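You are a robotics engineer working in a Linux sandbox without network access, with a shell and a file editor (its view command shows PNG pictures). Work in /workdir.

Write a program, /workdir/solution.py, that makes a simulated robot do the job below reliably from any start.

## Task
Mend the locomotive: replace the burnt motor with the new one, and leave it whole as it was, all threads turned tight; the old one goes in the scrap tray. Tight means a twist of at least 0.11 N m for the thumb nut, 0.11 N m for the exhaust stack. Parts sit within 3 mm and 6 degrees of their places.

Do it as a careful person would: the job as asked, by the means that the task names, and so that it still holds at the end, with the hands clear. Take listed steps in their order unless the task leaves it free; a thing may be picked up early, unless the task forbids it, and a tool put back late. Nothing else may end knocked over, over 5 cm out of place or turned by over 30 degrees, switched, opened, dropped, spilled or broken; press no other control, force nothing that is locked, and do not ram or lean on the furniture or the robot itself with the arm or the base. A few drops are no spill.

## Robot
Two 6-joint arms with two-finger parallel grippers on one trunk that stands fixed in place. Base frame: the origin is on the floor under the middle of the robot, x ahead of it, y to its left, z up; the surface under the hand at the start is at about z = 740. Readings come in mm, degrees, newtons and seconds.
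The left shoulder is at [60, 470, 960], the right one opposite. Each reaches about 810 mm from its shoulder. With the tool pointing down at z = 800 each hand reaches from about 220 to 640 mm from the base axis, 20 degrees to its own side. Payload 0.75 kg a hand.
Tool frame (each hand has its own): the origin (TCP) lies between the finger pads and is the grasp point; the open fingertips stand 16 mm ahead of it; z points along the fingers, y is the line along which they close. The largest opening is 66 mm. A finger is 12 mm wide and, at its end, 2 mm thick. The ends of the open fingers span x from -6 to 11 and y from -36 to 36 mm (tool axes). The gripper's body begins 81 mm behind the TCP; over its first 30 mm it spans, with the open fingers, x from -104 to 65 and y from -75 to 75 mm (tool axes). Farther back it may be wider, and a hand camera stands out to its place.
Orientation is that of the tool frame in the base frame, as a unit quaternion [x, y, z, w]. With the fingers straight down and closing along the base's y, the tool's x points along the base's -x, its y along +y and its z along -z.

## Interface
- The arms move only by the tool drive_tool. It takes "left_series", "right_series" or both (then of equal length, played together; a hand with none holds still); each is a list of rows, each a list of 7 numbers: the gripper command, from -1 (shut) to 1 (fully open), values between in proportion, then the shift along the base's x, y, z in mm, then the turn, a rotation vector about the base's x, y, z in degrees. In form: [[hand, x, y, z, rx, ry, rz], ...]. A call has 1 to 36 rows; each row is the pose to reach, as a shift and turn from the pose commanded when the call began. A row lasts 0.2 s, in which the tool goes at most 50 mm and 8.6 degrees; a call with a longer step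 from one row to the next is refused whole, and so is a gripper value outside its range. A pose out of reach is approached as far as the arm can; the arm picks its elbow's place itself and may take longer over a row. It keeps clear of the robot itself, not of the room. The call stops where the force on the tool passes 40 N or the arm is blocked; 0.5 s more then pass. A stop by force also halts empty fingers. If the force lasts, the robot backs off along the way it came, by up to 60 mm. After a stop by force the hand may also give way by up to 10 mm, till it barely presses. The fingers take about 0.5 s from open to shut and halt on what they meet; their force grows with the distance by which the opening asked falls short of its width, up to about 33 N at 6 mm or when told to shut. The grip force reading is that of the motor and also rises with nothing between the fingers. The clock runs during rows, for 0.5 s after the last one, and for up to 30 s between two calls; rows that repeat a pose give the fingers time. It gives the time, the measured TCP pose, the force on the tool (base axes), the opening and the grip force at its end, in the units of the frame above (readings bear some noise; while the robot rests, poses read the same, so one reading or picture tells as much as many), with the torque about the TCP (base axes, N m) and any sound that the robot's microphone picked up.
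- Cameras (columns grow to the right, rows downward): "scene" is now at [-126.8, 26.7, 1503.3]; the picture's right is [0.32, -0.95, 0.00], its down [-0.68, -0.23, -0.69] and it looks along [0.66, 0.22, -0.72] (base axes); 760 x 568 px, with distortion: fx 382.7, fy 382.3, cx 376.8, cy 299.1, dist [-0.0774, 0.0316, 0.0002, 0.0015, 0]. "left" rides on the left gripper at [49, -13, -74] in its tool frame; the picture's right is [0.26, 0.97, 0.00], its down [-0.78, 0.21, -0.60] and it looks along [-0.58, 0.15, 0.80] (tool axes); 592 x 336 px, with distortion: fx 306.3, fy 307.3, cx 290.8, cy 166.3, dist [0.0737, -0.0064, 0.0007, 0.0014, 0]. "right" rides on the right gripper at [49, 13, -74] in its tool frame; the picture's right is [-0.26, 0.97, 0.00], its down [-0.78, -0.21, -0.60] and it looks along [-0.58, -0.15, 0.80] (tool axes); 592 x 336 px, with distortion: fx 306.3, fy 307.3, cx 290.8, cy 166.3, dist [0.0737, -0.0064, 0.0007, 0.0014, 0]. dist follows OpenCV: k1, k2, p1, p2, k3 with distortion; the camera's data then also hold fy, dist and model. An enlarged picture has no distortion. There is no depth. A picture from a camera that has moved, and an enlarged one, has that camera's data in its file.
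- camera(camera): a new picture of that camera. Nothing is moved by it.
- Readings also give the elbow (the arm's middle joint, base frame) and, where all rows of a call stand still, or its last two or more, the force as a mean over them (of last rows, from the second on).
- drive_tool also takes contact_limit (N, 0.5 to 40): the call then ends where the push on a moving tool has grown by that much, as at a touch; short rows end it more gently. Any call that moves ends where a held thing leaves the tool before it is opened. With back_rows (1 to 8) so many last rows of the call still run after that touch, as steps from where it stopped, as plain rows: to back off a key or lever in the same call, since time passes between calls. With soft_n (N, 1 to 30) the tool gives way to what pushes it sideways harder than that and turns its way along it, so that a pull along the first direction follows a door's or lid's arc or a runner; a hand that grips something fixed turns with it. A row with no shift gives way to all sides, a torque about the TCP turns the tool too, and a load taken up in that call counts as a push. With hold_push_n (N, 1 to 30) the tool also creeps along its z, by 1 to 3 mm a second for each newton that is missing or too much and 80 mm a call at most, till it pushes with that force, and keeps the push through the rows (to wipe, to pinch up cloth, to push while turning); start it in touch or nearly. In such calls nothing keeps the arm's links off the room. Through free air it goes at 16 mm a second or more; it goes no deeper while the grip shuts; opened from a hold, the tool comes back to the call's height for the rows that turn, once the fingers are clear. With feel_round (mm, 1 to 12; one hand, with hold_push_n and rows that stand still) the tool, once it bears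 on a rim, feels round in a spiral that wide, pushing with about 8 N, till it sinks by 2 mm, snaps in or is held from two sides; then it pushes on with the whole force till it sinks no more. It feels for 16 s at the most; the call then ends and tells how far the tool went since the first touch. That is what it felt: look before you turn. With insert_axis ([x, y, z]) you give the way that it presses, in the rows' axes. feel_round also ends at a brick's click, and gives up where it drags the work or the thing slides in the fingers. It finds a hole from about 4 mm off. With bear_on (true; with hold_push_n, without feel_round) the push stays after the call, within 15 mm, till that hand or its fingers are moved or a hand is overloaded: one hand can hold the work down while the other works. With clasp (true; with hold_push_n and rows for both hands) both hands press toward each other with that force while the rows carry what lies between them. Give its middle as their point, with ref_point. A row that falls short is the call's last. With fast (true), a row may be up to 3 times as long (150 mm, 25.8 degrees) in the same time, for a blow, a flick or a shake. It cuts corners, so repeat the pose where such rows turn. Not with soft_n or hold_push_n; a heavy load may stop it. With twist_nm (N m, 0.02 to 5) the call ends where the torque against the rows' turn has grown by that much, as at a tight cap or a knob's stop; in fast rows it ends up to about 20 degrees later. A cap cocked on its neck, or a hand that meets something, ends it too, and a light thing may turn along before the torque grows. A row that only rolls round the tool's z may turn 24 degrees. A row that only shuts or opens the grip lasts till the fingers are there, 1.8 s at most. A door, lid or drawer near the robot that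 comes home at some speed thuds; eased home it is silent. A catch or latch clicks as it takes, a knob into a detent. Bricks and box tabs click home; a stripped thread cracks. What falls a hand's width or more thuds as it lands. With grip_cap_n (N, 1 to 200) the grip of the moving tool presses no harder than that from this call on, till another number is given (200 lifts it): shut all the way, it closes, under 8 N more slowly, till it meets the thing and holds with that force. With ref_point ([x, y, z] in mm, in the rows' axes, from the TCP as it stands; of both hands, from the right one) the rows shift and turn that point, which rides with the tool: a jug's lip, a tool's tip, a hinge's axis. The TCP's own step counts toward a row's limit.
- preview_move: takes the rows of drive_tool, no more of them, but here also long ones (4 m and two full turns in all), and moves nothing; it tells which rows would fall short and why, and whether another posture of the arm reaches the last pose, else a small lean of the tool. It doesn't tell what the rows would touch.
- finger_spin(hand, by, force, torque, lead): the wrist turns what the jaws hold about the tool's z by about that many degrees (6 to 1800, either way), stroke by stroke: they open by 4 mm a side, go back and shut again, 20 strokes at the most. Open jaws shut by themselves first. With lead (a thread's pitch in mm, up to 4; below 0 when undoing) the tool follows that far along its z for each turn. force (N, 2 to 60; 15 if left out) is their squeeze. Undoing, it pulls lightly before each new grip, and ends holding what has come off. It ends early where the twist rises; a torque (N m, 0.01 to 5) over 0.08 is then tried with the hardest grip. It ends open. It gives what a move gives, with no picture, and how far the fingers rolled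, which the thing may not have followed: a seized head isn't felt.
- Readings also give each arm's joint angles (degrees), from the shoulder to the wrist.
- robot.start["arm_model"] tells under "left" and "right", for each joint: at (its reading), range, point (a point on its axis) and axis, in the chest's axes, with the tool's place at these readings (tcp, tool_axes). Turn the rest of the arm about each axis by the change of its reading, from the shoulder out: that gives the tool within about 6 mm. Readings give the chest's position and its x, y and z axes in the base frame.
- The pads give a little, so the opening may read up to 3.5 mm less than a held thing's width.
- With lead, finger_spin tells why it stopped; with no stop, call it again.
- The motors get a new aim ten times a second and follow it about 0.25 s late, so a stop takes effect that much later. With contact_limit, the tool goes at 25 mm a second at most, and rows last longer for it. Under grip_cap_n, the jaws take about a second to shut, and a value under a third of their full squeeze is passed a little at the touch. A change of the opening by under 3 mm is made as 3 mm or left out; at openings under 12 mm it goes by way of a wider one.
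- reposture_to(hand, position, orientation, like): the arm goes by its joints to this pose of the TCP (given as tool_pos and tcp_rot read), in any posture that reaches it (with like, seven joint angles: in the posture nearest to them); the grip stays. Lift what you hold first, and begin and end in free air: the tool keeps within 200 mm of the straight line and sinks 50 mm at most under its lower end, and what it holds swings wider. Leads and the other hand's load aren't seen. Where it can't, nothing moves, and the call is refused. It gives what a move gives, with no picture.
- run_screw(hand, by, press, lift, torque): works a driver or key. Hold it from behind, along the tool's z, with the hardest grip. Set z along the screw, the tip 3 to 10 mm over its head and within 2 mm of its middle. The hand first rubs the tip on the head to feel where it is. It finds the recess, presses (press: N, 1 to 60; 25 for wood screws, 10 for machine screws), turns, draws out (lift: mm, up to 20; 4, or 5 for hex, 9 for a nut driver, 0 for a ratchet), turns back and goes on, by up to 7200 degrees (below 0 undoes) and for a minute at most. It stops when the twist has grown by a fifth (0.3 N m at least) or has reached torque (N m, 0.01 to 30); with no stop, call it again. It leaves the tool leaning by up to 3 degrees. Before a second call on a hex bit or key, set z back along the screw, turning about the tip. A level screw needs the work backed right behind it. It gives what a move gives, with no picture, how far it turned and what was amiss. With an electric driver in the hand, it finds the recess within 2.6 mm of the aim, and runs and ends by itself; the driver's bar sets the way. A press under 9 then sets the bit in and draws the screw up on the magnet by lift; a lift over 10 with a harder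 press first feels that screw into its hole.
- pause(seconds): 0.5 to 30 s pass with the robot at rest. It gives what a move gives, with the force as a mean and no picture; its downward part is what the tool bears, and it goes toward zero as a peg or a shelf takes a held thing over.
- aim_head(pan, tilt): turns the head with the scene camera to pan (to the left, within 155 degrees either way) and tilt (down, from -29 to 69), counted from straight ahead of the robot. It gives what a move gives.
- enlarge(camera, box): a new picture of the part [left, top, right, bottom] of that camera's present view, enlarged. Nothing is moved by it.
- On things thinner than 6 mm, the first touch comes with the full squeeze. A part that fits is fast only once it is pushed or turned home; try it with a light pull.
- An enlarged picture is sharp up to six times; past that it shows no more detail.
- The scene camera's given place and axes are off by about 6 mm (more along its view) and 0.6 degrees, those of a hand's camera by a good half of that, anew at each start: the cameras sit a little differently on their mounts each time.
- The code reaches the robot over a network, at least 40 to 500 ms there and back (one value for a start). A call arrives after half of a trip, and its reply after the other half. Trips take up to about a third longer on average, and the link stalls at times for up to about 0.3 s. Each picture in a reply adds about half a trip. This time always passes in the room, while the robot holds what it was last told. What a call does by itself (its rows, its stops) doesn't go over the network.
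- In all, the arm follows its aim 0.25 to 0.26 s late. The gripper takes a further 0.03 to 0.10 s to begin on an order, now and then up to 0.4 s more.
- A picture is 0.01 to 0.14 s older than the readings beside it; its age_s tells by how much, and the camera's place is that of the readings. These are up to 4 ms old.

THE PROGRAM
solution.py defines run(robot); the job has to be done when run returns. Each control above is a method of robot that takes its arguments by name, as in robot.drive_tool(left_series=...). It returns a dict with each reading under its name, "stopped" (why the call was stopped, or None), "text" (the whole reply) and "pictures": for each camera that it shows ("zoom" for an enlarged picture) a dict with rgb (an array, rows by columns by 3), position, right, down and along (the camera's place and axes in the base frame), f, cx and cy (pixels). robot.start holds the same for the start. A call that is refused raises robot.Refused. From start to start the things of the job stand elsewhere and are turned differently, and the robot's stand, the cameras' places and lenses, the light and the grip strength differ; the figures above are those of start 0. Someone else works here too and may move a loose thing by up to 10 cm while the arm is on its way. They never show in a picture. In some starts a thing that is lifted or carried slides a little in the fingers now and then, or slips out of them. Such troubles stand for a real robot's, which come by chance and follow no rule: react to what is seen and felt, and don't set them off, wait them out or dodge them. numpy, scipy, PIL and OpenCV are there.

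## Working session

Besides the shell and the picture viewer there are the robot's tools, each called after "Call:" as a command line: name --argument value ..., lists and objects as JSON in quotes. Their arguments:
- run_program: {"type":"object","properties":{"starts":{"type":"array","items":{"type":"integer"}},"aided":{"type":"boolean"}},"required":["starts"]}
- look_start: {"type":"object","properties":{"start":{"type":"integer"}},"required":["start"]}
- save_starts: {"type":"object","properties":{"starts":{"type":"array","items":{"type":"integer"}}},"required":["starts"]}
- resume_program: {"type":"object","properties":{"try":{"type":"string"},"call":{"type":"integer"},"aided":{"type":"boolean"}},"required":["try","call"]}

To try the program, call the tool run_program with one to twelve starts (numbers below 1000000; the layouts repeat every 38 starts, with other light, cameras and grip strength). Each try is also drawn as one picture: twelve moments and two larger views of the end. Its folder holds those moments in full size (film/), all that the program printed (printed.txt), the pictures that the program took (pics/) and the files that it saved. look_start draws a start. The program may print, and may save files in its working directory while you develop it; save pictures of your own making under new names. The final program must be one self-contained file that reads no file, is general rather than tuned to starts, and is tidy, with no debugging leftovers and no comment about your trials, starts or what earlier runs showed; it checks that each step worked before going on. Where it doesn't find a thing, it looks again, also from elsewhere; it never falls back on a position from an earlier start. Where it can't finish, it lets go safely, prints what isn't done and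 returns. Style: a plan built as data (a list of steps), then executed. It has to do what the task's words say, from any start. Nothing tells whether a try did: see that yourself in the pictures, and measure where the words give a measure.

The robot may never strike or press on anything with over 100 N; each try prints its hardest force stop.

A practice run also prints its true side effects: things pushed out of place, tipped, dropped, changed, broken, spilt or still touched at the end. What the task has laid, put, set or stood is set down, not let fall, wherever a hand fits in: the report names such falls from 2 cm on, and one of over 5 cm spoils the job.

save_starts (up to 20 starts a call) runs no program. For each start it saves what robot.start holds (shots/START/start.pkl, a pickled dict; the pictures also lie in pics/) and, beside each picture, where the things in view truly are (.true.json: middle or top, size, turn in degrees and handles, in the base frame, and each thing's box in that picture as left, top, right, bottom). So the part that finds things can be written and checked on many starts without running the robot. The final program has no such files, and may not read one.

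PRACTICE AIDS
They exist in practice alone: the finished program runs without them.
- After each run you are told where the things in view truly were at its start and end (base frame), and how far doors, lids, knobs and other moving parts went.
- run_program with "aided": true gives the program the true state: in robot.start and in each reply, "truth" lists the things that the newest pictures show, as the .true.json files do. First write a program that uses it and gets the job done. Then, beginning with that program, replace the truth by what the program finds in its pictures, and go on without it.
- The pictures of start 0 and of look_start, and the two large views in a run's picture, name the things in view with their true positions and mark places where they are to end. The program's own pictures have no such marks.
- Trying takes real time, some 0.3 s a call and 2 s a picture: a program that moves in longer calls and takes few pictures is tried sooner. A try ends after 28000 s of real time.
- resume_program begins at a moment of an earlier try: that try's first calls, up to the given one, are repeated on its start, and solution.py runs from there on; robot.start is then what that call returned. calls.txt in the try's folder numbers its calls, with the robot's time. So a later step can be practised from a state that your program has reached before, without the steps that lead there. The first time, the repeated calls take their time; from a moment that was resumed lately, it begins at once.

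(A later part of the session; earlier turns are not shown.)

```bash
cd /workdir; cat dev/parts.py; cat dev/harness.py
```

```text
from vis import *
from dataclasses import dataclass


# ---------------------------------------------------------------- the things
# Work frame: the origin lies on the floor under the middle of the chassis, y points to the cab's end, z up.
# A loose part has its own frame, with the origin in the middle of its foot.

TABLE_TOP, BOARD_TOP, DECK_TOP, TRAY_FLOOR = 740.0, 752.0, 794.0, 4.0
OVER_BOARD = BOARD_TOP + 22         # a part that is higher does not rest on the board
BOARD_X, BOARD_Y = (-190.0, 120.0), (-380.0, 380.0)
GREY, WOOD, BEECH, SLEEPER = (135, 132, 130), (170, 130, 90), (175, 135, 85), (70, 52, 45)
BRASS, DULL_BRASS, STEEL, LEAD = (215, 170, 60), (130, 95, 26), (160, 155, 150), (150, 150, 165)
BLACK, SLATE, RED, GREEN, WHITE = (45, 43, 45), (85, 84, 90), (160, 50, 45), (55, 105, 60), (200, 192, 188)
TOP_COLOURS = [WOOD, SLATE, LEAD, GREEN]        # of the tops that a part may come to lie on, the board's aside
TOP_LEVELS = [BOARD_TOP, TABLE_TOP, DECK_TOP, 803.3, 834.0, 856.0]


def around(half, middle=0.0):
    return middle - half, middle + half


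def board_solids():
    solids = [(box(around(1000), around(1000), (700, TABLE_TOP)), WOOD), (box(BOARD_X, BOARD_Y, (TABLE_TOP, BOARD_TOP)), GREY),
              (box(around(20.1, 25), around(20.1, 190.4), (BOARD_TOP, 770)), BEECH), (drum(4.7, (769, 770.05), (25, 190.4), 12), SLEEPER)]
    solids += [(box(around(35.9), around(5.1, 29.1 * k), (BOARD_TOP, 755.2)), SLEEPER) for k in range(-4, 5)]
    for s in (-1, 1):
        solids += [(box(around(2, 17.5 * s), around(125.3), (755.2, 760)), BRASS),
                   (box(around(39.6), around(1.4, 109.5 * s), (BOARD_TOP, 771)), BEECH)]
        solids += [(box(around(8, 37.9 * t), around(8.9, 72.8 * s), (BOARD_TOP, 779.2)), BEECH) for t in (-1, 1)]
    return solids


def chassis_solids():
    solids = [(box(around(42.25), around(104.2), (792, DECK_TOP)), SLATE), (box(around(38.9), around(104.2), (782.3, 792)), BLACK),
              (box(around(27), around(104.2), (766, 782.3)), BLACK),
              (np.vstack([box(around(36.7), around(22.6, 72.2), [DECK_TOP]), box(around(34.3), around(20.2, 72.2), [803.3])]), WOOD),
              (drum(5.4, (793, 794.05), (0, -14), 14), (15, 15, 15)),
              (drum(2.8, (DECK_TOP, 852.7), (0, -86.1), 12), DULL_BRASS), (drum(2, (852.7, 866.5), (0, -86.1), 10), STEEL)]
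    for s in (-1, 1):
        solids += [(box(around(41.7), (104.2 * s, 107.4 * s), (766.8, DECK_TOP)), RED),
                   (box(around(11.8), (107.4 * s, 114.2 * s), (781.5, 790.7)), BLACK),
                   (box(around(38.8), around(6.3, 35.5 * s), (778.9, 788)), BRASS),
                   (box(around(8), around(1.4, 68 * s - 28.3), (DECK_TOP, 798.3)), BLACK),
                   (drum(4, (DECK_TOP, 824), (0, 32 * s - 14), 12), DULL_BRASS), (drum(2, (824, 844), (0, 32 * s - 14), 10), STEEL)]
        solids += [(box(around(1.4, 22 * s), around(8, y), (DECK_TOP, 798.3)), BLACK) for y in (22.1, -82.3)]
    inner, outer = (drum(radius, (DECK_TOP, 800.3), (0, -14), 16).reshape(2, 16, 3) for radius in (12.3, 15.45))
    return solids + [(np.vstack([ring[:, [k - 1, k]].reshape(-1, 3) for ring in (inner, outer)]), (225, 218, 205)) for k in range(16)]


def cab_solids():
    arch = [(41.3 * t, 104.2 - 8.1 * t * t) for t in np.linspace(-1, 1, 11)] + [(-41.3, 94.1), (41.3, 94.1)]
    solids = [(box(around(39.2), around(25.05), (0, 95)), GREEN), (np.array([(x, y, z) for y in around(27.15) for x, z in arch]), WHITE),
              (box(around(27.9), (-35.9, -25.05), (62.2, 65.1)), GREEN), (box(around(39.6), around(10.1), (29.5, 42.7)), (200, 110, 70)),
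              (box(around(39.5), around(18.3), (57.6, 87.3)), BRASS), (box(around(39.7), around(16.45), (59.45, 85.45)), BLACK)]
    for s in (-1, 1):
        solids += [(box(around(12.3, 18.1 * s), around(25.35), (69.5, 89.4)), BRASS),
                   (box(around(10.45, 18.1 * s), around(25.55), (71.35, 87.55)), BLACK)]
    return solids


def bonnet_solids():
    solids = [(box(around(26.1), around(72.1), (0, 62)), GREEN), (box(around(20.1), (-72.9, -72.1), (7.8, 54.4)), (110, 80, 35)),
              (drum(3.2, (61, 62.05), (0, -58), 12), (15, 20, 15))]
    return solids + [(box(around(27.1), around(1.25, y), (19.6, 26.6)), BRASS) for y in (28.3, -15.9, -60.1)]


def motor_solids(can, cap):
    return [(drum(12.05, (15, 40.3)), can), (drum(12.05, (40.3, 45)), cap), (drum(3.8, (0, 15), sides=12), DULL_BRASS)]


def tray_solids():
    corners = [drum(radius, [z], (x, y), 12) for radius, z in ((4.5, 0), (6.3, 2.5), (7, 22)) for x in (-38, 38) for y in (-48, 48)]
    return [(np.vstack(corners), (150, 50, 45))]


def finger_solids(s):
    tip = [(9.4, -0.1, 16.2), (9.4, 1.6, 16.2), (-0.5, -0.1, 15.7), (-0.5, 1.6, 15.7),
           (15.2, 4.55, -30), (18.6, 21.9, -30), (-16.8, 4.4, -30), (-16.8, 21.9, -30)]
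    root = [(15.2, 4, -30.1), (19, 23, -30.1), (-17, 4, -30.1), (-17, 23, -30.1), (-32, 7.5, -70), (-32, 45, -70), (26, 5, -70), (26, 45, -70)]
    knuckle = drum(12, (4, 46), (15, -46), 12)[:, [0, 2, 1]]
    return [(np.array(corners) * (1, s, 1), colour) for corners, colour in ((tip, (35, 32, 30)), (root, None), (knuckle, None))]


BOARD, CHASSIS = Shape(board_solids()), Shape(chassis_solids())
FINGERS = {s: Shape(finger_solids(s)) for s in (-1, 1)}
BACKDROP = Shape([(box(around(900), around(900), (400, 410)), (400, 400, 400))])
ROUND = tuple(range(0, 360, 30))


@dataclass
class Part:
    shape: Shape
    colour: tuple               # a colour that tells it from the board ...
    mark: tuple                 # ... and the middle of what has it
    likeness: tuple = (0,)      # turns about its upright axis that leave it alike
    place: tuple = None         # its foot on the chassis
    hold: float = 0.0           # the height at which the pads take it ...
    spins: tuple = (0,)         # ... with the tool turned by one of these
    width: float = 0.0          # between the pads
    opening: float = 0.0        # of the fingers that come and go
    entry: float = 0.0          # how far over its place it meets its guides ...
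    key: tuple = (0, 0, 0)      # ... with this point
    lift: float = 0.0           # how far over its place it is clear of the rest
    thread: float = 0.0         # degrees for which its thread surely holds
    berth: tuple = (0, 0, 0)    # how far aside it comes down, till it is near its guides
    stand: tuple = None         # its foot in the block that is made for it
    tumbles: tuple = ()         # the tilts, about its y, at which it can rest after a fall
    margin: float = 12.0        # how far from the board's edges it is put down
    walls: tuple = ()           # the boxes that hold it, if it is hollow

    @property
    def bounds(self):
        return np.array([self.shape.corners.min(0), self.shape.corners.max(0)])

    @property
    def spread(self):
        """How far from its mark its colour may show best."""
        return max(8.0, 0.3 * np.ptp(self.bounds, axis=0).max())


def nut(y):
    shape = Shape([(drum(10, (4, 12)), (150, 115, 40)), (drum(5.5, (0, 4), sides=14), DULL_BRASS), (drum(2.3, (11, 12.05), sides=12), (70, 45, 12))])
    return Part(shape, (190, 145, 40), (0, 0, 9), ROUND, (0, y, 834), 11, (0,), 20, 34, 12, lift=32, thread=2130, tumbles=(42, 90, 180))


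def motor(can, cap, colour, mark, stand=None):
    shape = Shape(motor_solids(can, cap))
    return Part(shape, colour, mark, ROUND, (0, -14, 779), 33, (0,), 24, 40, 15, lift=45, stand=stand, tumbles=(90, 180))


PARTS = {
    "cab": Part(Shape(cab_solids()), GREEN, (0, 0, 45), (0,), (0, 72.3, DECK_TOP), 82, (0, 180), 52, 66, 10, lift=78, berth=(0, 5, 0),
                tumbles=(89, -89)),
    "stack": Part(Shape([(drum(7.9, (0, 30)), (30, 30, 30)), (drum(9.55, (30, 33)), (150, 115, 40)), (drum(6.8, (32, 33.1)), BLACK)]),
                  (22, 22, 22), (0, 0, 14), ROUND, (0, -86.1, 856), 13, (0,), 16, 42, 12, lift=32, thread=1650, tumbles=(87, 180)),
    "bonnet": Part(Shape(bonnet_solids()), GREEN, (0, 0, 40), (0,), (0, -28.1, DECK_TOP), 42, (90, -90), 52, 66, 14, (0, -40, 45), 90),
    "rear nut": nut(18),
    "front nut": nut(-46),
    "ballast": Part(Shape([(box(around(14.9), around(42), (0, 10)), LEAD)] + [(drum(3.1, (9, 10.05), (0, y), 12), BLACK) for y in (-32, 32)]),
                    (120, 120, 138), (0, 0, 8), (0,), (0, -14, 824), 9, (90, -90), 30, 46, 22, lift=42, margin=30),
    "burnt motor": motor((75, 50, 32), (75, 70, 72), (65, 50, 42), (0, 0, 32)),
    "new motor": motor((165, 160, 158), (200, 70, 60), (190, 62, 55), (0, 0, 43), (25, 190.4, 755)),
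    "tray": Part(Shape(tray_solids()), (150, 50, 45), (0, 0, 14), (0, 180),
                 walls=[np.transpose([*sides, (0, 22)]) for s in (-1, 1)
                        for sides in ((around(3, 42 * s), around(55)), (around(45), around(3, 52 * s)))]),
}

# Boxes (low corner, high corner) that the gripper keeps out of: table, board, what is fixed on it and what may stand round it.
BLOCK_BOX, CHASSIS_BOX = np.array([[(5, 170, 740), (45, 211, 770)], [(-46, -126, 740), (46, 126, DECK_TOP)]], float)
FIXED_BOXES = np.array([[(-1000, -1000, 700), (1000, 1000, TABLE_TOP)], np.transpose([BOARD_X, BOARD_Y, (TABLE_TOP, BOARD_TOP)]),
                        BLOCK_BOX, CHASSIS_BOX, [(-37, 49, 740), (37, 95, 804)],
                        [(-4, 14, 740), (4, 22, 846)], [(-4, -50, 740), (4, -42, 846)], [(-3, -89, 740), (3, -83, 868)],
                        [(185, -225, 740), (1000, 225, 1010)], [(330, -1000, 740), (1000, 1000, 1010)],
                        [(-1000, 490, 740), (1000, 1000, 880)], [(-1000, -1000, 740), (1000, -490, 880)]], float)
TRUNK = np.array([(-1000, -1000, 740), (200, 1000, 842)], float)         # in the base frame
"""dev harness: logging, overlays, checkpoints"""
import sys, time, pickle, os, traceback, inspect
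sys.path.insert(0,'/workdir/dev')
import numpy as np, cv2
cv2.setNumThreads(1)
import world as W, job as J, arm as A
from job import *
from dbg import draw
np.set_printoptions(precision=1,suppress=True,linewidth=200)
OUT=open('out.txt','w'); T0=time.time(); DRV=[]
def say(*a): print(*a,file=OUT,flush=True)
NAMES={'locomotive cab':'cab','engine bonnet':'bonnet','exhaust stack':'stack','locomotive chassis':'chassis','scrap tray':'tray','locomotive project board':'board'}
DROP={'hazard':0,'left':0}; RNG=np.random.default_rng(abs(hash(os.getcwd()[-12:]))%2**31)
def inject(s,kw):
    "practice only: let a carried part fall"
    held=M.world.held
    if not held or not DROP['left'] or not any(f.name=='travel' for f in traceback.extract_stack(limit=9)): return None
    key=held[0].name+'_series'; rows=[list(r) for r in kw[key]]; hit=np.flatnonzero(RNG.random(len(rows))<DROP['hazard'])
    if not len(hit): return None
    k=hit[0]; DROP['left']-=1; g=min(1,2*(PARTS[held[1]].width+10)/66-1); rows=(rows+[rows[-1]]*3)[:min(36,k+3)]
    for r in rows[k:]: r[0]=g
    s.r.drive_tool(**{key:rows}); r=dict(s.r.drive_tool(**{key:[[-1,0,0,0,0,0,0]]})); s.n+=1
    say('   DROP',held[1],'near',(held[0].pose@pose(rotation=np.eye(3))@held[2])[:3,3]+rows[k][1:4],'gap',r[held[0].name+'_finger_gap'])
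    r['stopped']='injected: the held thing left the tool; the commanded pose is now the measured one'; return r
class Counter:
    def __init__(s,robot): s.r=robot; s.n=0; s.start=robot.start; s.Refused=robot.Refused; s.last=robot.start; s.truth={}; s.C=None; s.note(robot.start)
    def note(s,r):
        s.fresh=[]
        for t in r.get('truth') or []:
            if 'centre' in t:
                k=NAMES.get(t['name'],t['name']); s.truth[k]=t; s.fresh.append(k)
                if k=='chassis' and s.C is None: s.C=np.array(t['centre'])*(1,1,0)
    def __getattr__(s,name):
        def f(**kw):
            r=(name=='drive_tool' and inject(s,kw)) or getattr(s.r,name)(**kw); s.n+=1; s.note(r)
            if 'left_tool_pos' in r: s.last=r
            if r.get('stopped'): say('   STOP',s.n,name,r['stopped'][:260])
            snd=[l for l in r.get('text','').split('\n') if 'sound' in l.lower() or 'heard' in l.lower()]
            if snd: say('   SOUND',s.n,snd)
            return r
        return f
    def tell(s,*keys):
        return '; '.join('%s %s y%d t%d'%(k,np.array(t['centre'])-s.C,t['yaw'],t['tilt']) for k,t in s.truth.items() if any(x in k for x in keys) and s.C is not None)
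VERBOSE=False; R=None; SAVE=0.42; CNT=[0]
_match=W.match
def match(view,things,names,pivot,sigma,**o):
    F=_match(view,things,names,pivot,sigma,**o)
    st=[sys._getframe(k).f_code.co_name for k in (1,2,3)]
    if 'search' in st[:2]: return F
    tag='loco' if 'chassis' in names else str(sorted(names)[0])
    if st[0]=='follow_loco' and F.score>.45 and np.abs(F.x).max()<.5: return F
    if st[0]!='confirm' or st[1]=='check_fitted' or F.score<.42 or np.abs(F.x[:2]).max()>4:
        say('   %d %s/%s %s x'%(R.n,st[1],st[0],tag),F.x,'s%.2f n%d'%(F.score,F.count))
    if SAVE and F.score<SAVE and (st[0]!='confirm' or st[1]=='check_fitted' or F.score<.5):
        B=[(sh,F.motion@T if k in names else T) for k,(sh,T) in things.items()]
        im=draw(view,B,[i for i,k in enumerate(things) if k in names],k=1,text='%d %s %.2f'%(R.n,tag,F.score)); CNT[0]+=1
        os.makedirs('ov',exist_ok=True); cv2.imwrite('ov/%04d_%d_%s.jpg'%(R.n,CNT[0]%10,tag.replace(' ','')),im[...,::-1])
    return F
W.match=match
def wrap(cls,name,post):
    f=getattr(cls,name)
    def g(s,*a,**k):
        n0=R.n; r=f(s,*a,**k); post(s,r,n0,*a,**k); return r
    g.__name__=name; setattr(cls,name,g)
def tilt(T): return np.degrees(np.arcsin(T[:2,2]))
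wrap(Hand,'ease',lambda h,r,n0,goal,point,*a,**k: (R.n>n0+2 or sys._getframe(2).f_code.co_name=='seat') and say('   %d ease x%d miss'%(R.n,R.n-n0),apply(h.pose,point)-goal))
wrap(Hand,'plumb',lambda h,r,n0,goal,point,*a,**k: sys._getframe(2).f_code.co_name in ('seat','comes_off') and say('   %d plumb x%d miss'%(R.n,R.n-n0),apply(h.pose,point)-goal))
wrap(Hand,'set_gap',lambda h,r,n0,gap: gap==0 and say('   %d shut gap %.1f pad'%(R.n,h.gap),apply(h.pose,PAD),'tilt',tilt(h.pose)))
wrap(Hand,'roll',lambda h,r,n0,*a,**k: h.grip<-.9 and say('   %d rolled to %.0f gap %.1f pad'%(R.n,h.q[5],h.gap),apply(h.pose,PAD),'tilt',tilt(h.pose),'M %.2f'%h.torque))
def _pressed(h,r,n0,*a,**k):
    held=M.world.held
    say('   %d press'%R.n,a,k,'foot',(h.pose@held[2])[:3,3] if held else apply(h.pose,PAD),'F',r[h.name+'_contact_force'],'|',' / '.join(l for l in r['text'].split('\n') if not l.startswith(("left joints","right joints",'left_','right_','chest','head','truth','time')))[:300])
wrap(Hand,'press',_pressed)
wrap(Planner,'next_move',lambda p,r,n0,name,*a,**k: say('   plan',r.name,'PREPARES' if r.prepares else '','care',p.care,r.hand.name,'pitch %.0f'%np.degrees(np.arccos(-r.grasp[2,2])),'J6',[round(r.hand.joints_for(T@r.grasp)[5]) for T in (r.start,r.end)],'stretch',[round(r.hand.stretch(T@r.grasp)) for T in (r.start,r.end)],'from',r.start[:3,3],'t%d'%tilt_of(r.start),'to',r.end[:3,3],'t%d'%tilt_of(r.end),'lean',tilt(r.start@r.grasp),tilt(r.end@r.grasp)))
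wrap(Mender,'recover',lambda m,r,n0,name,th: name in PARTS and say('   %d recovered'%R.n,name,name in m.world.at and apply(m.world.at[name],PARTS[name].shape.corners.mean(0)),name in m.world.at and 't%d'%tilt_of(m.world.at[name]),'fitted' if name in m.world.fitted else '','| true',R.tell(name.split()[-1] if 'motor' not in name else name)))
wrap(World,'search',lambda w,r,n0,views,name,*a: say('   %d search'%R.n,name,r and (w.at[name]@(*PARTS[name].shape.corners.mean(0),1))[:3],r and 't%d'%tilt_of(w.at[name]),'| true',R.tell(name.split()[-1] if 'motor' not in name else name)))
wrap(Planner,'screwing',lambda p,r,n0,name,*a: sys._getframe(2).f_code.co_name!='onto_stud' and say('   screwing',name,r[0].name,'lean %.1f'%np.degrees(np.arccos(min(1,-r[1][2,2]))),'stretch %.0f'%r[0].stretch(pose(PARTS[name].place)@r[1])))
wrap(Planner,'viewpoint',lambda p,r,n0,h,T,t: say('   viewpoint',(r-T)[:2,3]))
GOAL=[None]; _steer=Hand.steer
def steer(h,goal,point,*a):
    GOAL[0]=(np.array(goal),np.array(point)); _steer(h,goal,point,*a); GOAL[0]=None
Hand.steer=steer
_drive=Hand.drive
def drive(h,rows,slack,**o):
    q0,s0=h.q.copy(),h.slack.copy()
    try: return _drive(h,rows,slack,**o)
    finally: DRV.append(dict(n=R.n,hand=h.name,q0=q0,s0=s0,q1=h.q.copy(),rows=np.array(rows),slack=np.array(slack),opt=o,by=sys._getframe(2).f_code.co_name,held=M.world.held[1] if M.world.held else None,grip=h.grip,s1=h.slack.copy(),F=R.last[h.name+'_contact_force'],M=R.last[h.name+'_moment'],T=h.pose,gap=h.gap,rest=h.command()[1],t=R.last['time'],goal=GOAL[0]))
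Hand.drive=drive
A.print=J.print=lambda *a: say('   ',*a) if 'took a twist' in a[0] else (say('!!',R.n,*a),say(''.join(traceback.format_exc(limit=-4).splitlines(True)[1:-1:3])),save('t%d'%R.n))
def _over(w,r,n0): h,name,g=w.held; say('   %d hangs at'%R.n,offset(pose(PARTS[name].place),h.pose@g))
wrap(World,'sight_over_place',_over)
wrap(World,'height_over_place',lambda w,r,n0,*a: say('   %d over place %.1f'%(R.n,r)))
def save(tag):
    w=M.world
    d=dict(n=R.n,C=R.C,hands=[{k:v for k,v in h.__dict__.items() if k!='robot'} for h in M.hands],world={k:v for k,v in w.__dict__.items() if k not in('robot','hands','held','tiles','last_tiles')},held=w.held and (w.held[0].name,)+w.held[1:],
           extra={k:v for k,v in M.__dict__.items() if k not in ('hands','world','planner')})
    pickle.dump(d,open(tag+'.pkl','wb')); say('== saved',tag,'call',R.n,'t',R.last['time'],'real %.0f'%(time.time()-T0)); pickle.dump(DRV,open('drv.pkl','wb'))
def begin(robot,state=None):
    global R,M
    R=Counter(robot)
    if state:
        d=pickle.load(open(state,'rb'))
        if 'arm_model' not in R.start: R.start={**pickle.load(open('/workdir/shots/11/start.pkl','rb')),**R.start}
    M=Mender(R)
    if state:
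        R.n=d['n']; R.C=d['C']
        for h,s in zip(M.hands,d['hands']): h.__dict__.update({'last_read':s['q'],**s})
        M.world.__dict__.update(d['world']); M.__dict__.update(d['extra'])
        if d['held']: M.world.held=([h for h in M.hands if h.name==d['held'][0]][0],)+tuple(d['held'][1:])
    return R,M
HAZARD=lambda k: 0
def steps(first,last):
    for k in range(first,last):
        action,name=J.PLAN[k]; say('STEP',k,action.__name__,name)
        DROP['left']=1; DROP['hazard']=HAZARD(k)
        M.perform(action,name)
        say('   at',M.world.at[name][:3,3] if name in M.world.at else None,'| true',R.tell(name.split()[-1] if 'motor' not in name else name)); save('s%d'%k)
PROFILE='none'
def guarded(f):
    def run(robot):
        import cProfile; P=cProfile.Profile() if os.getcwd().endswith(PROFILE) else None
        try: P.runcall(f,robot) if P else f(robot)
        except Exception: say(traceback.format_exc(limit=-5)); save('fail')
        say('cpu %.0f'%time.process_time())
        if P: P.dump_stats('prof.out')
    return run
def breakaway(name):
    "undo a little, logging the torque; then tighten again"
    hand,grasp=M.planner.screwing(name); M.grip_thread(hand,name,grasp,STROKE-20); out=[]; r0=hand.rolled
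    for a in [3]*8+[6]*6+[15]*8:
        M.stroke(hand,name,-a); out.append('%.0f:%.2f'%(r0-hand.rolled,-hand.torque))
    say('   BREAKAWAY',name,' '.join(out)); M.withdraw(hand,name); M.rest(); M.perform(Mender.screw_on,name)
```

View /workdir/runs/060_start143/film.png

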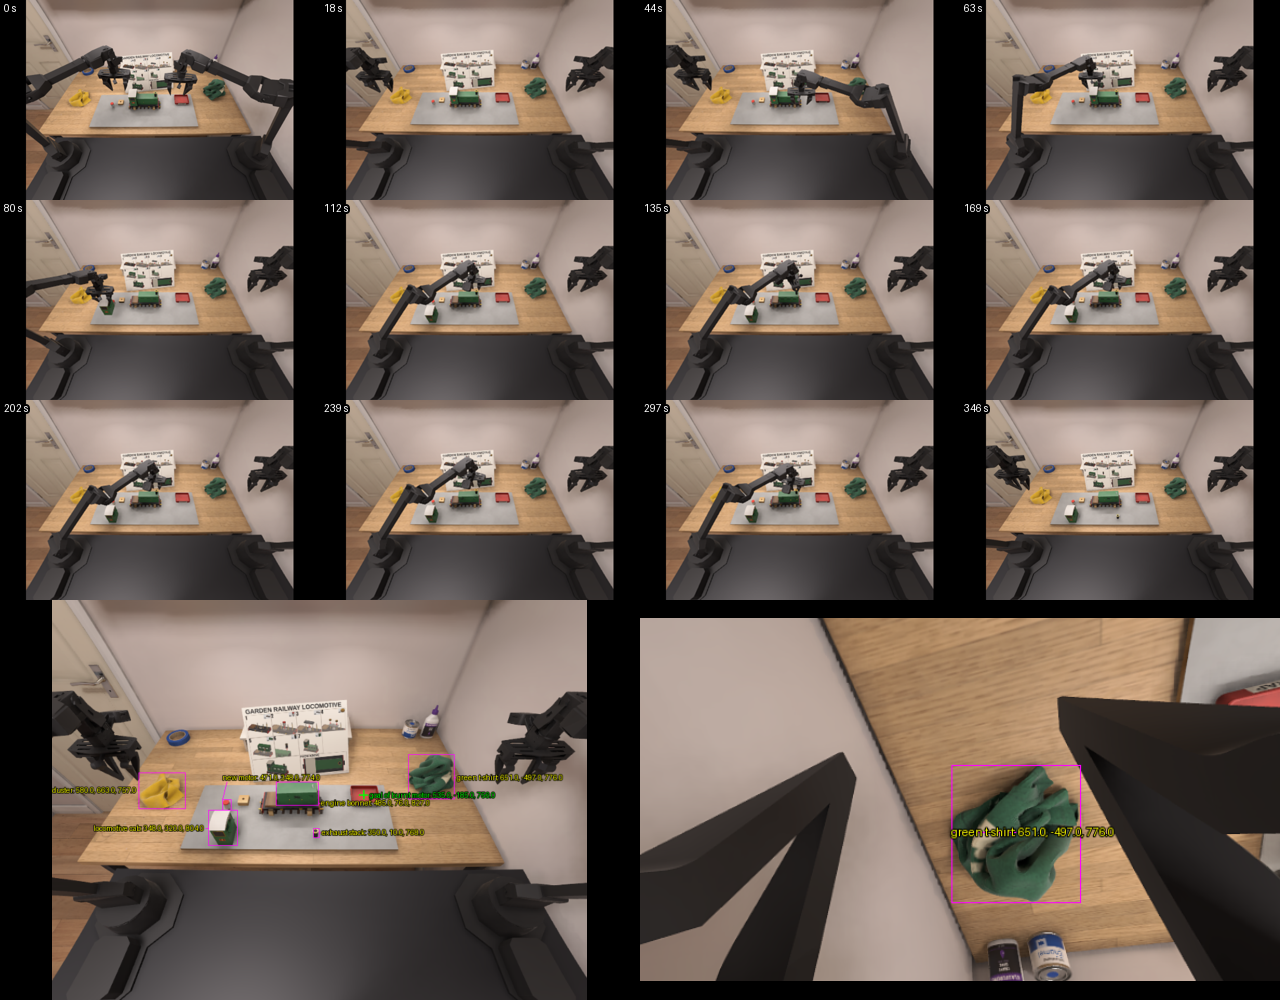

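```bash
cd /workdir; ls runs/060_start143/ov; grep -n -E "follow_loco|find_loco" runs/060_start143/out.txt | cut -c1-150; for r in runs/059_start* runs/060_start*; do echo $r $(grep -E "follow_loco" $r/out.txt | awk '$NF ~ /^n[0-9][0-9][0-9][0-9]/ {print $(NF-1)}' | sort | head -3); done; cat dev/vis.py | sed -n 150,316p
```

```text
0029_1_loco.jpg
0156_2_loco.jpg
0174_3_loco.jpg
0174_4_loco.jpg
0192_5_loco.jpg
0209_6_stack.jpg
0209_7_loco.jpg
0209_8_loco.jpg
0216_9_stack.jpg
0227_0_loco.jpg
0227_1_loco.jpg
0230_2_loco.jpg
0230_3_loco.jpg
2:   7 get_ready/find_loco loco x [22.6 36.2 -2.5 -0.1  0.7 -0. ] s0.51 n2069
3:   8 get_ready/find_loco loco x [-0.1 -0.  -2.7 -0.1  0.6 -0. ] s0.51 n2122
67:   227 survey/follow_loco loco x [-0.1 -0.  -0.  -0.  -0.  -0.1] s0.33 n2497
68:   227 survey/follow_loco loco x [ 0.1  0.  -0.2 -0.  -0.  -0.1] s0.34 n2500
72:  File "/workdir/dev/world.py", line 166, in follow_loco
75:   230 survey/follow_loco loco x [-0.1 -0.  -0.  -0.  -0.  -0.1] s0.34 n2495
76:   230 survey/follow_loco loco x [ 0.1  0.  -0.3 -0.  -0.1 -0.1] s0.34 n2505
81:  File "/workdir/dev/world.py", line 166, in follow_loco
runs/059_start20 s0.53 s0.55 s0.57
runs/059_start22 s0.48 s0.50 s0.53
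runs/059_start23 s0.43 s0.44 s0.47
runs/059_start29 s0.43 s0.52 s0.52
runs/059_start4 s0.56
runs/060_start105 s0.46 s0.52
runs/060_start143 s0.33 s0.34 s0.34
runs/060_start181 s0.50
runs/060_start29 s0.36 s0.36 s0.48
runs/060_start38 s0.50 s0.50
runs/060_start67
runs/060_start76 s0.49

    def on_level(self, pixels, z):
        """Where the rays of these pixels meet the level plane at height z."""
        eye, rays = self.pose[:3, 3], self.rays(pixels)
        return eye + rays * ((z - eye[2]) / rays[:, 2:])

    def inside(self, pixels, margin=0):
        return ((pixels >= margin) & (pixels <= np.array([self.width, self.height]) - 1 - margin)).all(-1)


def sample(image, pixels):
    pixels = pixels.astype(np.float32)
    return cv2.remap(image, pixels[..., 0], pixels[..., 1], cv2.INTER_LINEAR, borderMode=cv2.BORDER_REPLICATE)


# ---------------------------------------------------------------- fitting shapes to pictures

def outline(view, bodies, wanted, spacing=4.0):
    """Points on the visible edges of the wanted bodies, with their normals in the picture and the tone step to expect."""
    eye = view.pose[:3, 3]
    found = []
    for index in wanted:
        shape, T = bodies[index]
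        ends = shape.corners[shape.edges]
        facing = np.einsum("ekc,ec->ek", shape.normals, apply(inv(T), eye) - ends[:, 0]) > 0
        shown = np.flatnonzero((facing[:, 0] != facing[:, 1]) | (facing.all(1) & shape.sharp))
        if not len(shown):
            continue
        ends = apply(T, ends[shown])
        along = ends[:, 1] - ends[:, 0]
        length = np.linalg.norm(along, axis=1)
        closest = ends[:, 0] + along * np.clip(((eye - ends[:, 0]) * along).sum(1) / length ** 2, 0, 1)[:, None]
        steps = np.r_[0, np.cumsum(length * view.f / np.linalg.norm(closest - eye, axis=1) / spacing)]
        marks = np.arange(0.5, steps[-1])
        edge = np.searchsorted(steps, marks) - 1
        share = (marks - steps[edge]) / np.diff(steps)[edge]
        found.append(np.c_[ends[edge, 0] + along[edge] * share[:, None], along[edge] / length[edge, None],
                           np.full(len(edge), index), shown[edge], share])
    found = np.vstack(found) if found else np.zeros((0, 9))
    found = found[((found[:, :3] - eye) @ view.pose[:3, 2] > 15) & view.inside(view.project(found[:, :3]), 3)]
    if not len(found):
        return found[:, :3], found[:, :2], found[:, :3], found[:, 6:]
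    points = found[:, :3]
    pixels = view.project(points)
    tangent = view.project(points + 0.2 * found[:, 3:6]) - pixels
    normal = tangent[:, ::-1] * (1, -1) / (np.linalg.norm(tangent, axis=1, keepdims=True) + 1e-9)
    distance = np.linalg.norm(points - eye, axis=1)
    depth, colours, _ = cast(bodies, eye, np.vstack([(points - eye) / distance[:, None],
                                                     view.rays(pixels - 1.5 * normal), view.rays(pixels + 1.5 * normal)]))
    depth, colours = depth.reshape(3, -1), colours.reshape(3, -1, 3)
    step = tones(colours[2]) - tones(colours[1])
    keep = (depth[0] > distance - 0.15) & (np.linalg.norm(np.nan_to_num(step), axis=1) > 0.15)
    return points[keep], normal[keep], step[keep], found[keep, 6:]


def search_edges(view, pixels, normal, step, reach):
    """For each point: how far along its normal the picture shows the expected step, and how well it does (0 to 1)."""
    shifts = np.arange(-reach - 2, reach + 2.1, 0.5)
    line = pixels[:, None] + normal[:, None] * shifts[:, None]
    profile = sample(view.tones, line)
    change = profile[:, 4:] - profile[:, :-4]
    size = np.linalg.norm(step, axis=1, keepdims=True)
    agreement = np.einsum("nsc,nc->ns", change, step / size)
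    quality = np.tanh(np.maximum(agreement, 0) / (0.08 + 0.25 * size)) * np.clip(agreement / (np.linalg.norm(change, axis=2) + 1e-6), 0, 1)
    peak = (agreement[:, 2:-2] >= agreement[:, 1:-3]) & (agreement[:, 2:-2] >= agreement[:, 3:-1])
    rating = quality[:, 2:-2] * peak * np.exp(-0.5 * (shifts[4:-4] / (0.8 * reach)) ** 2)
    best = rating.argmax(1) + 2
    rows = np.arange(len(best))[:, None]
    plain = sample(view.smooth, line)
    slope = (plain[:, 3:-1] - plain[:, 1:-3])[rows, best[:, None] + np.arange(-2, 3)]
    weight = np.maximum(np.einsum("nsc,nc->ns", slope, slope[:, 2]), 0)
    weight = (weight - 0.8 * weight.min(1, keepdims=True)) + 1e-6
    fine = weight @ np.arange(-1, 1.1, 0.5) / weight.sum(1)
    return shifts[best + 2] + 1.2 * fine, quality[rows[:, 0], best] * (rating.max(1) > 0.1)


def jacobian(view, points, normal, pivot):
    base = view.project(points)
    return np.stack([((view.project(apply(twist(0.02 * unit, pivot), points)) - base) * normal).sum(1) / 0.02
                     for unit in np.eye(6)], 1)


def coarse_guesses(view, points, normal, step, reach, turns, count):
    """The best few shifts and turns of the outline in the picture, as displacements of its points."""
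    blur = max(1.2, reach / 14)
    stride = max(1, round(blur * 0.8))
    pixels = view.project(points)
    middle = pixels.mean(0)
    span = np.linalg.norm(pixels - middle, axis=1).max() + reach + 3 * blur
    low, high = (np.clip(middle + side * span, 0, (view.width, view.height)).astype(int) for side in (-1, 1))
    soft = cv2.GaussianBlur(view.tones[low[1]:high[1], low[0]:high[0]], (0, 0), blur)
    gy, gx = np.gradient(soft * 2.5 * blur, axis=(0, 1))
    pad = int(reach) + 2
    field = np.pad(np.concatenate([gx, gy], 2), ((pad, pad), (pad, pad), (0, 0)))
    grid = np.arange(-(int(reach) // stride), int(reach) // stride + 1) * stride
    pick = np.unique(np.linspace(0, len(points) - 1, 260).astype(int))
    size = np.linalg.norm(step[pick], axis=1)
    probe = (normal[pick, :, None] * (step[pick] / size[:, None])[:, None]).reshape(-1, 6).astype(np.float32)
    guesses = []
    for turn in turns:
        turned = middle + (pixels - middle) @ rot((0, 0, turn))[:2, :2].T
        at = np.clip(turned[pick].round().astype(int), low, high - 1) - low + pad
        patches = field[at[:, 1, None, None] + grid[:, None], at[:, 0, None, None] + grid]
        response = np.einsum("nyxc,nc->nyx", patches, probe) / (0.08 + 0.4 * size[:, None, None])
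        score = np.tanh(response).clip(-0.3).mean(0).astype(np.float32)
        for y, x in np.argwhere(score == cv2.dilate(score, np.ones((5, 5)))):
            guesses.append((score[y, x], turned + (grid[x], grid[y]) - pixels))
    guesses.sort(key=lambda guess: -guess[0])
    chosen = []
    for _, shift in guesses[:60]:
        if all(np.abs(shift - other).max() > 3 * blur for other in chosen):
            chosen.append(shift)
    return chosen[:count]


class Fit:
    """The motion that lays some bodies on their edges in a picture; `score` is the share of the outline that was found."""

    def __init__(self, x, pivot, score=0.0, count=0, info=None):
        self.x, self.pivot, self.motion, self.score, self.count = x, pivot, twist(x, pivot), score, count
        self.info = np.zeros((6, 6)) if info is None else info

    def doubt(self, view):
        """The covariance of a small thing's shift and turn: its distance from the camera is the least sure."""
        ray = 0.015 * np.r_[self.pivot - view.pose[:3, 3], 0, 0, 0]
        return np.linalg.inv(self.info + 0.05 * np.eye(6)) + 0.04 * np.eye(6) + np.outer(ray, ray)


def shifted(bodies, moving, motion):
    return [(shape, motion @ T if index in moving else T) for index, (shape, T) in enumerate(bodies)]


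def refine(view, bodies, moving, pivot, sigma, x, reaches):
    """Gauss-Newton on the edge distances, from the motion x, with a prior of the given spread around no motion."""
    prior = np.diag(1 / np.square(sigma))
    for reach in reaches:
        points, normal, step, _ = outline(view, shifted(bodies, moving, twist(x, pivot)), moving)
        if len(points) < 8:
            return Fit(x, pivot)
        for _ in range(2):
            pixels = view.project(points)
            gap, quality = search_edges(view, pixels, normal, step, reach)
            J = jacobian(view, points, normal, pivot + x[:3])
            dx = np.zeros(6)
            for scale in (reach, reach / 2, reach / 4, reach / 4):
                weight = quality / (1 + ((gap - J @ dx) / scale) ** 2) ** 2
                info = (J.T * weight) @ J / (1.0 + 0.4 * reach) ** 2
                dx = np.linalg.solve(info + prior, (J.T * weight) @ gap / (1.0 + 0.4 * reach) ** 2 - prior @ x)
            points = apply(twist(dx, pivot + x[:3]), points)
            x = np.r_[x[:3] + dx[:3], rotvec(rot(dx[3:]) @ rot(x[3:]))]
    support = quality * np.exp(-0.5 * ((gap - J @ dx) / 0.8) ** 2)
    return Fit(x, pivot, support.mean(), len(points), info)


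def fit(view, bodies, moving, pivot, sigma, reach, turns=(0,), tries=3, heights=(0,)):
    """Move the given bodies together till they match the picture; first search within a reach (pixels), at these turns and heights."""
    sigma, pivot = np.asarray(sigma, float), np.asarray(pivot, float)
    starts = []
    for lift in np.outer(heights, np.eye(6)[2]):
        points, normal, step, _ = outline(view, shifted(bodies, moving, pose(lift[:3])), moving)
        if len(points) >= 8:
            J = np.vstack([jacobian(view, points, np.tile(axis, (len(points), 1)), pivot + lift[:3]) for axis in np.eye(2)])
            starts += [lift + np.linalg.solve(J.T @ J / len(points) + np.diag(4 / sigma ** 2), J.T @ shift.T.ravel() / len(points))
                       for shift in coarse_guesses(view, points, normal, step, reach, turns, tries)]
    fits = [refine(view, bodies, moving, pivot, sigma, x, (8, 4) if reach > 15 else (4,)) for x in starts or [np.zeros(6)]]
    best = max(fits, key=lambda f: f.score * f.count ** 0.25 * math.exp(-0.004 * np.sum((f.x / sigma) ** 2)))
    return refine(view, bodies, moving, pivot, sigma, best.x, (3, 2))
```

View /workdir/runs/060_start143/ov/0227_0_loco.jpg

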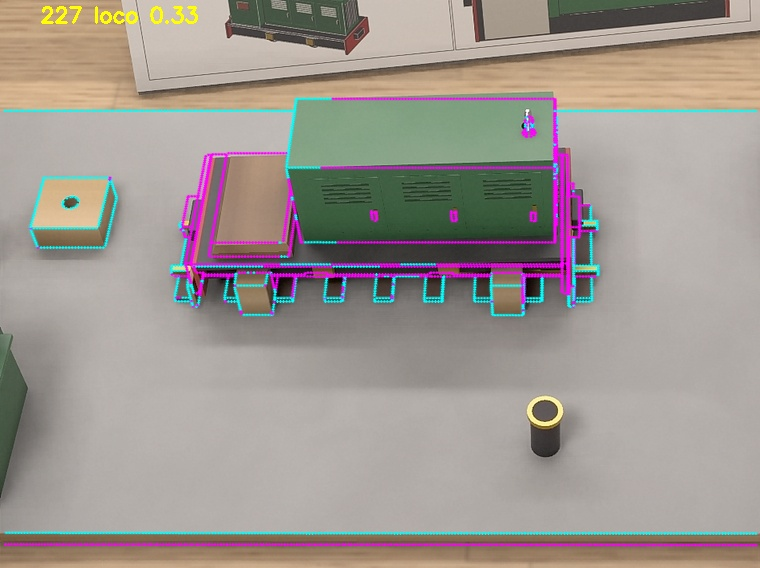

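```bash
cd /workdir; grep -h "screwing" runs/059_start*/out.txt runs/05[0-7]_start*/out.txt 2>/dev/null | awk '{print $2,$3,$4,$5,$6,$7,$8}' | sort | uniq -c | sort -k1nr | head -40; echo; grep -n -E "STEP|screwing" runs/059_start20/out.txt runs/059_start29/out.txt | grep screwing; diff dev/job_v8.py dev/job.py
```

```text
      7 rear nut right lean 1.0 stretch 549
      5 front nut right lean 1.0 stretch 507
      5 front nut right lean 1.0 stretch 508
      5 rear nut right lean 1.0 stretch 521
      5 rear nut right lean 1.0 stretch 559
      5 stack right lean 1.0 stretch 486 
      4 front nut left lean 3.0 stretch 592
      4 rear nut left lean 1.0 stretch 522
      4 rear nut left lean 1.0 stretch 524
      4 rear nut right lean 1.0 stretch 523
      4 rear nut right lean 1.0 stretch 524
      4 stack right lean 1.0 stretch 453 
      4 stack right lean 1.0 stretch 490 
      4 stack right lean 1.0 stretch 558 
      3 front nut left lean 1.0 stretch 574
      3 front nut left lean 1.0 stretch 575
      3 front nut right lean 1.0 stretch 472
      3 front nut right lean 1.0 stretch 504
      3 front nut right lean 1.0 stretch 537
      3 front nut right lean 1.0 stretch 578
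      3 front nut right lean 2.5 stretch 591
      3 rear nut left lean 1.0 stretch 520
      3 rear nut left lean 1.0 stretch 527
      3 rear nut left lean 1.0 stretch 551
      3 rear nut left lean 1.0 stretch 553
      3 rear nut left lean 1.0 stretch 589
      3 rear nut left lean 1.0 stretch 590
      3 rear nut right lean 1.0 stretch 520
      3 rear nut right lean 1.0 stretch 561
      3 rear nut right lean 10.0 stretch 592
      3 stack right lean 1.0 stretch 451 
      3 stack right lean 1.0 stretch 491 
      3 stack right lean 1.0 stretch 517 
      3 stack right lean 1.0 stretch 551 
      3 stack right lean 1.0 stretch 552 
      3 stack right lean 1.0 stretch 553 
      3 stack right lean 1.0 stretch 556 
      3 stack right lean 1.0 stretch 557 
      3 stack right lean 1.0 stretch 559 
      3 stack right lean 1.0 stretch 560 

runs/059_start20/out.txt:26:   screwing stack right lean 1.0 stretch 564
runs/059_start20/out.txt:74:   screwing rear nut right lean 12.5 stretch 589
runs/059_start20/out.txt:136:   screwing front nut right lean 4.5 stretch 578
runs/059_start20/out.txt:247:   screwing front nut right lean 4.0 stretch 577
runs/059_start20/out.txt:305:   screwing rear nut right lean 14.5 stretch 591
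runs/059_start20/out.txt:446:   screwing stack right lean 1.0 stretch 571
runs/059_start29/out.txt:26:   screwing stack left lean 13.0 stretch 589
runs/059_start29/out.txt:78:   screwing rear nut left lean 1.0 stretch 559
runs/059_start29/out.txt:118:   screwing front nut left lean 6.0 stretch 581
runs/059_start29/out.txt:253:   screwing front nut left lean 6.5 stretch 581
runs/059_start29/out.txt:318:   screwing rear nut left lean 1.0 stretch 558
runs/059_start29/out.txt:411:   screwing stack left lean 13.0 stretch 589
runs/059_start29/out.txt:489:   screwing stack left lean 14.0 stretch 591
14a15
> SWING = 25.0                # a leant hand starts a thread about the vertical, from this angle to its opposite
46a48,51
> def is_leant(tool):
>     return tilt_of(tool) < 177.8
> 
> 
125,127c130,132
<         """The move of a threaded part to its place, gripped for the first stroke, or None."""
<         hand, grasp = self.screwing(name)
<         grasp = rolled(grasp, -STROKE)
---
>         """The move of a threaded part to its place, gripped for the first stroke, or None; a leant hand holds it square in mid-stroke."""
>         hand, grasp = self.screwing(name, SWING)
>         grasp, yaw = (grasp, SWING) if is_leant(grasp) else (rolled(grasp, -STROKE), 0)
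129c134
<         return Move(name, hand, grasp, starts[0], pose(PARTS[name].place)) if starts else None
---
>         return Move(name, hand, grasp, starts[0], pose(PARTS[name].place, rot((0, 0, yaw)))) if starts else None
180,181c185,186
<         bounds = PARTS[name].bounds
<         spots = lattice(np.add(BOARD_X, (12, -12)) - bounds[:, 0], np.add(BOARD_Y, (12, -12)) - bounds[:, 1], (BOARD_TOP, BOARD_TOP), spacing)
---
>         bounds, inward = PARTS[name].bounds, np.array([1, -1]) * PARTS[name].margin
>         spots = lattice(BOARD_X + inward - bounds[:, 0], BOARD_Y + inward - bounds[:, 1], (BOARD_TOP, BOARD_TOP), spacing)
203c208
<     def screwing(self, name):
---
>     def screwing(self, name, yaw=0.0):
208c213
<         for lean in np.arange(0, 15, 0.5):
---
>         for lean in np.arange(0, 20, 0.5):
211c216,217
<             if hand.stretch(raised(pose(part.place) @ grasp, part.entry + 2)) < min(EASY_REACH + 3 + 1.3 * lean, FULL_REACH):
---
>             tool = raised(pose(part.place, rot((0, 0, yaw))) @ grasp, part.entry + 2)
>             if hand.stretch(tool) < min(EASY_REACH + 3 + 1.3 * lean, FULL_REACH):
426a433
>                 self.undone[name] = part.thread
443a451,461
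>     def start_thread(self, hand, name):
>         """Bring a threaded part onto its stud. A leant hand would cock it in a stroke, so it first turns it about the vertical."""
>         part, world = PARTS[name], self.world
>         end = self.fetch(name, lambda source: self.planner.onto_stud(name, source))
>         self.seat(end)
>         world.held, world.at[name], self.undone[name] = None, pose(part.place), part.thread
>         world.fitted.add(name)
>         if rotvec(end)[2] > 1:
>             hand.swivel(np.array(part.place), -2 * SWING)
>             self.undone[name] -= 2 * SWING
> 
523,525c541
<             self.seat(self.fetch(name, lambda source: self.planner.onto_stud(name, source)))
<             world.held, world.at[name], self.undone[name] = None, pose(part.place), part.thread
<             world.fitted.add(name)
---
>             self.start_thread(hand, name)
530c546
<         if not tight or (self.undone[name] > 0.15 * part.thread and not world.check_fitted(name)):
---
>         if not tight or self.undone[name] > 0.2 * part.thread:
```

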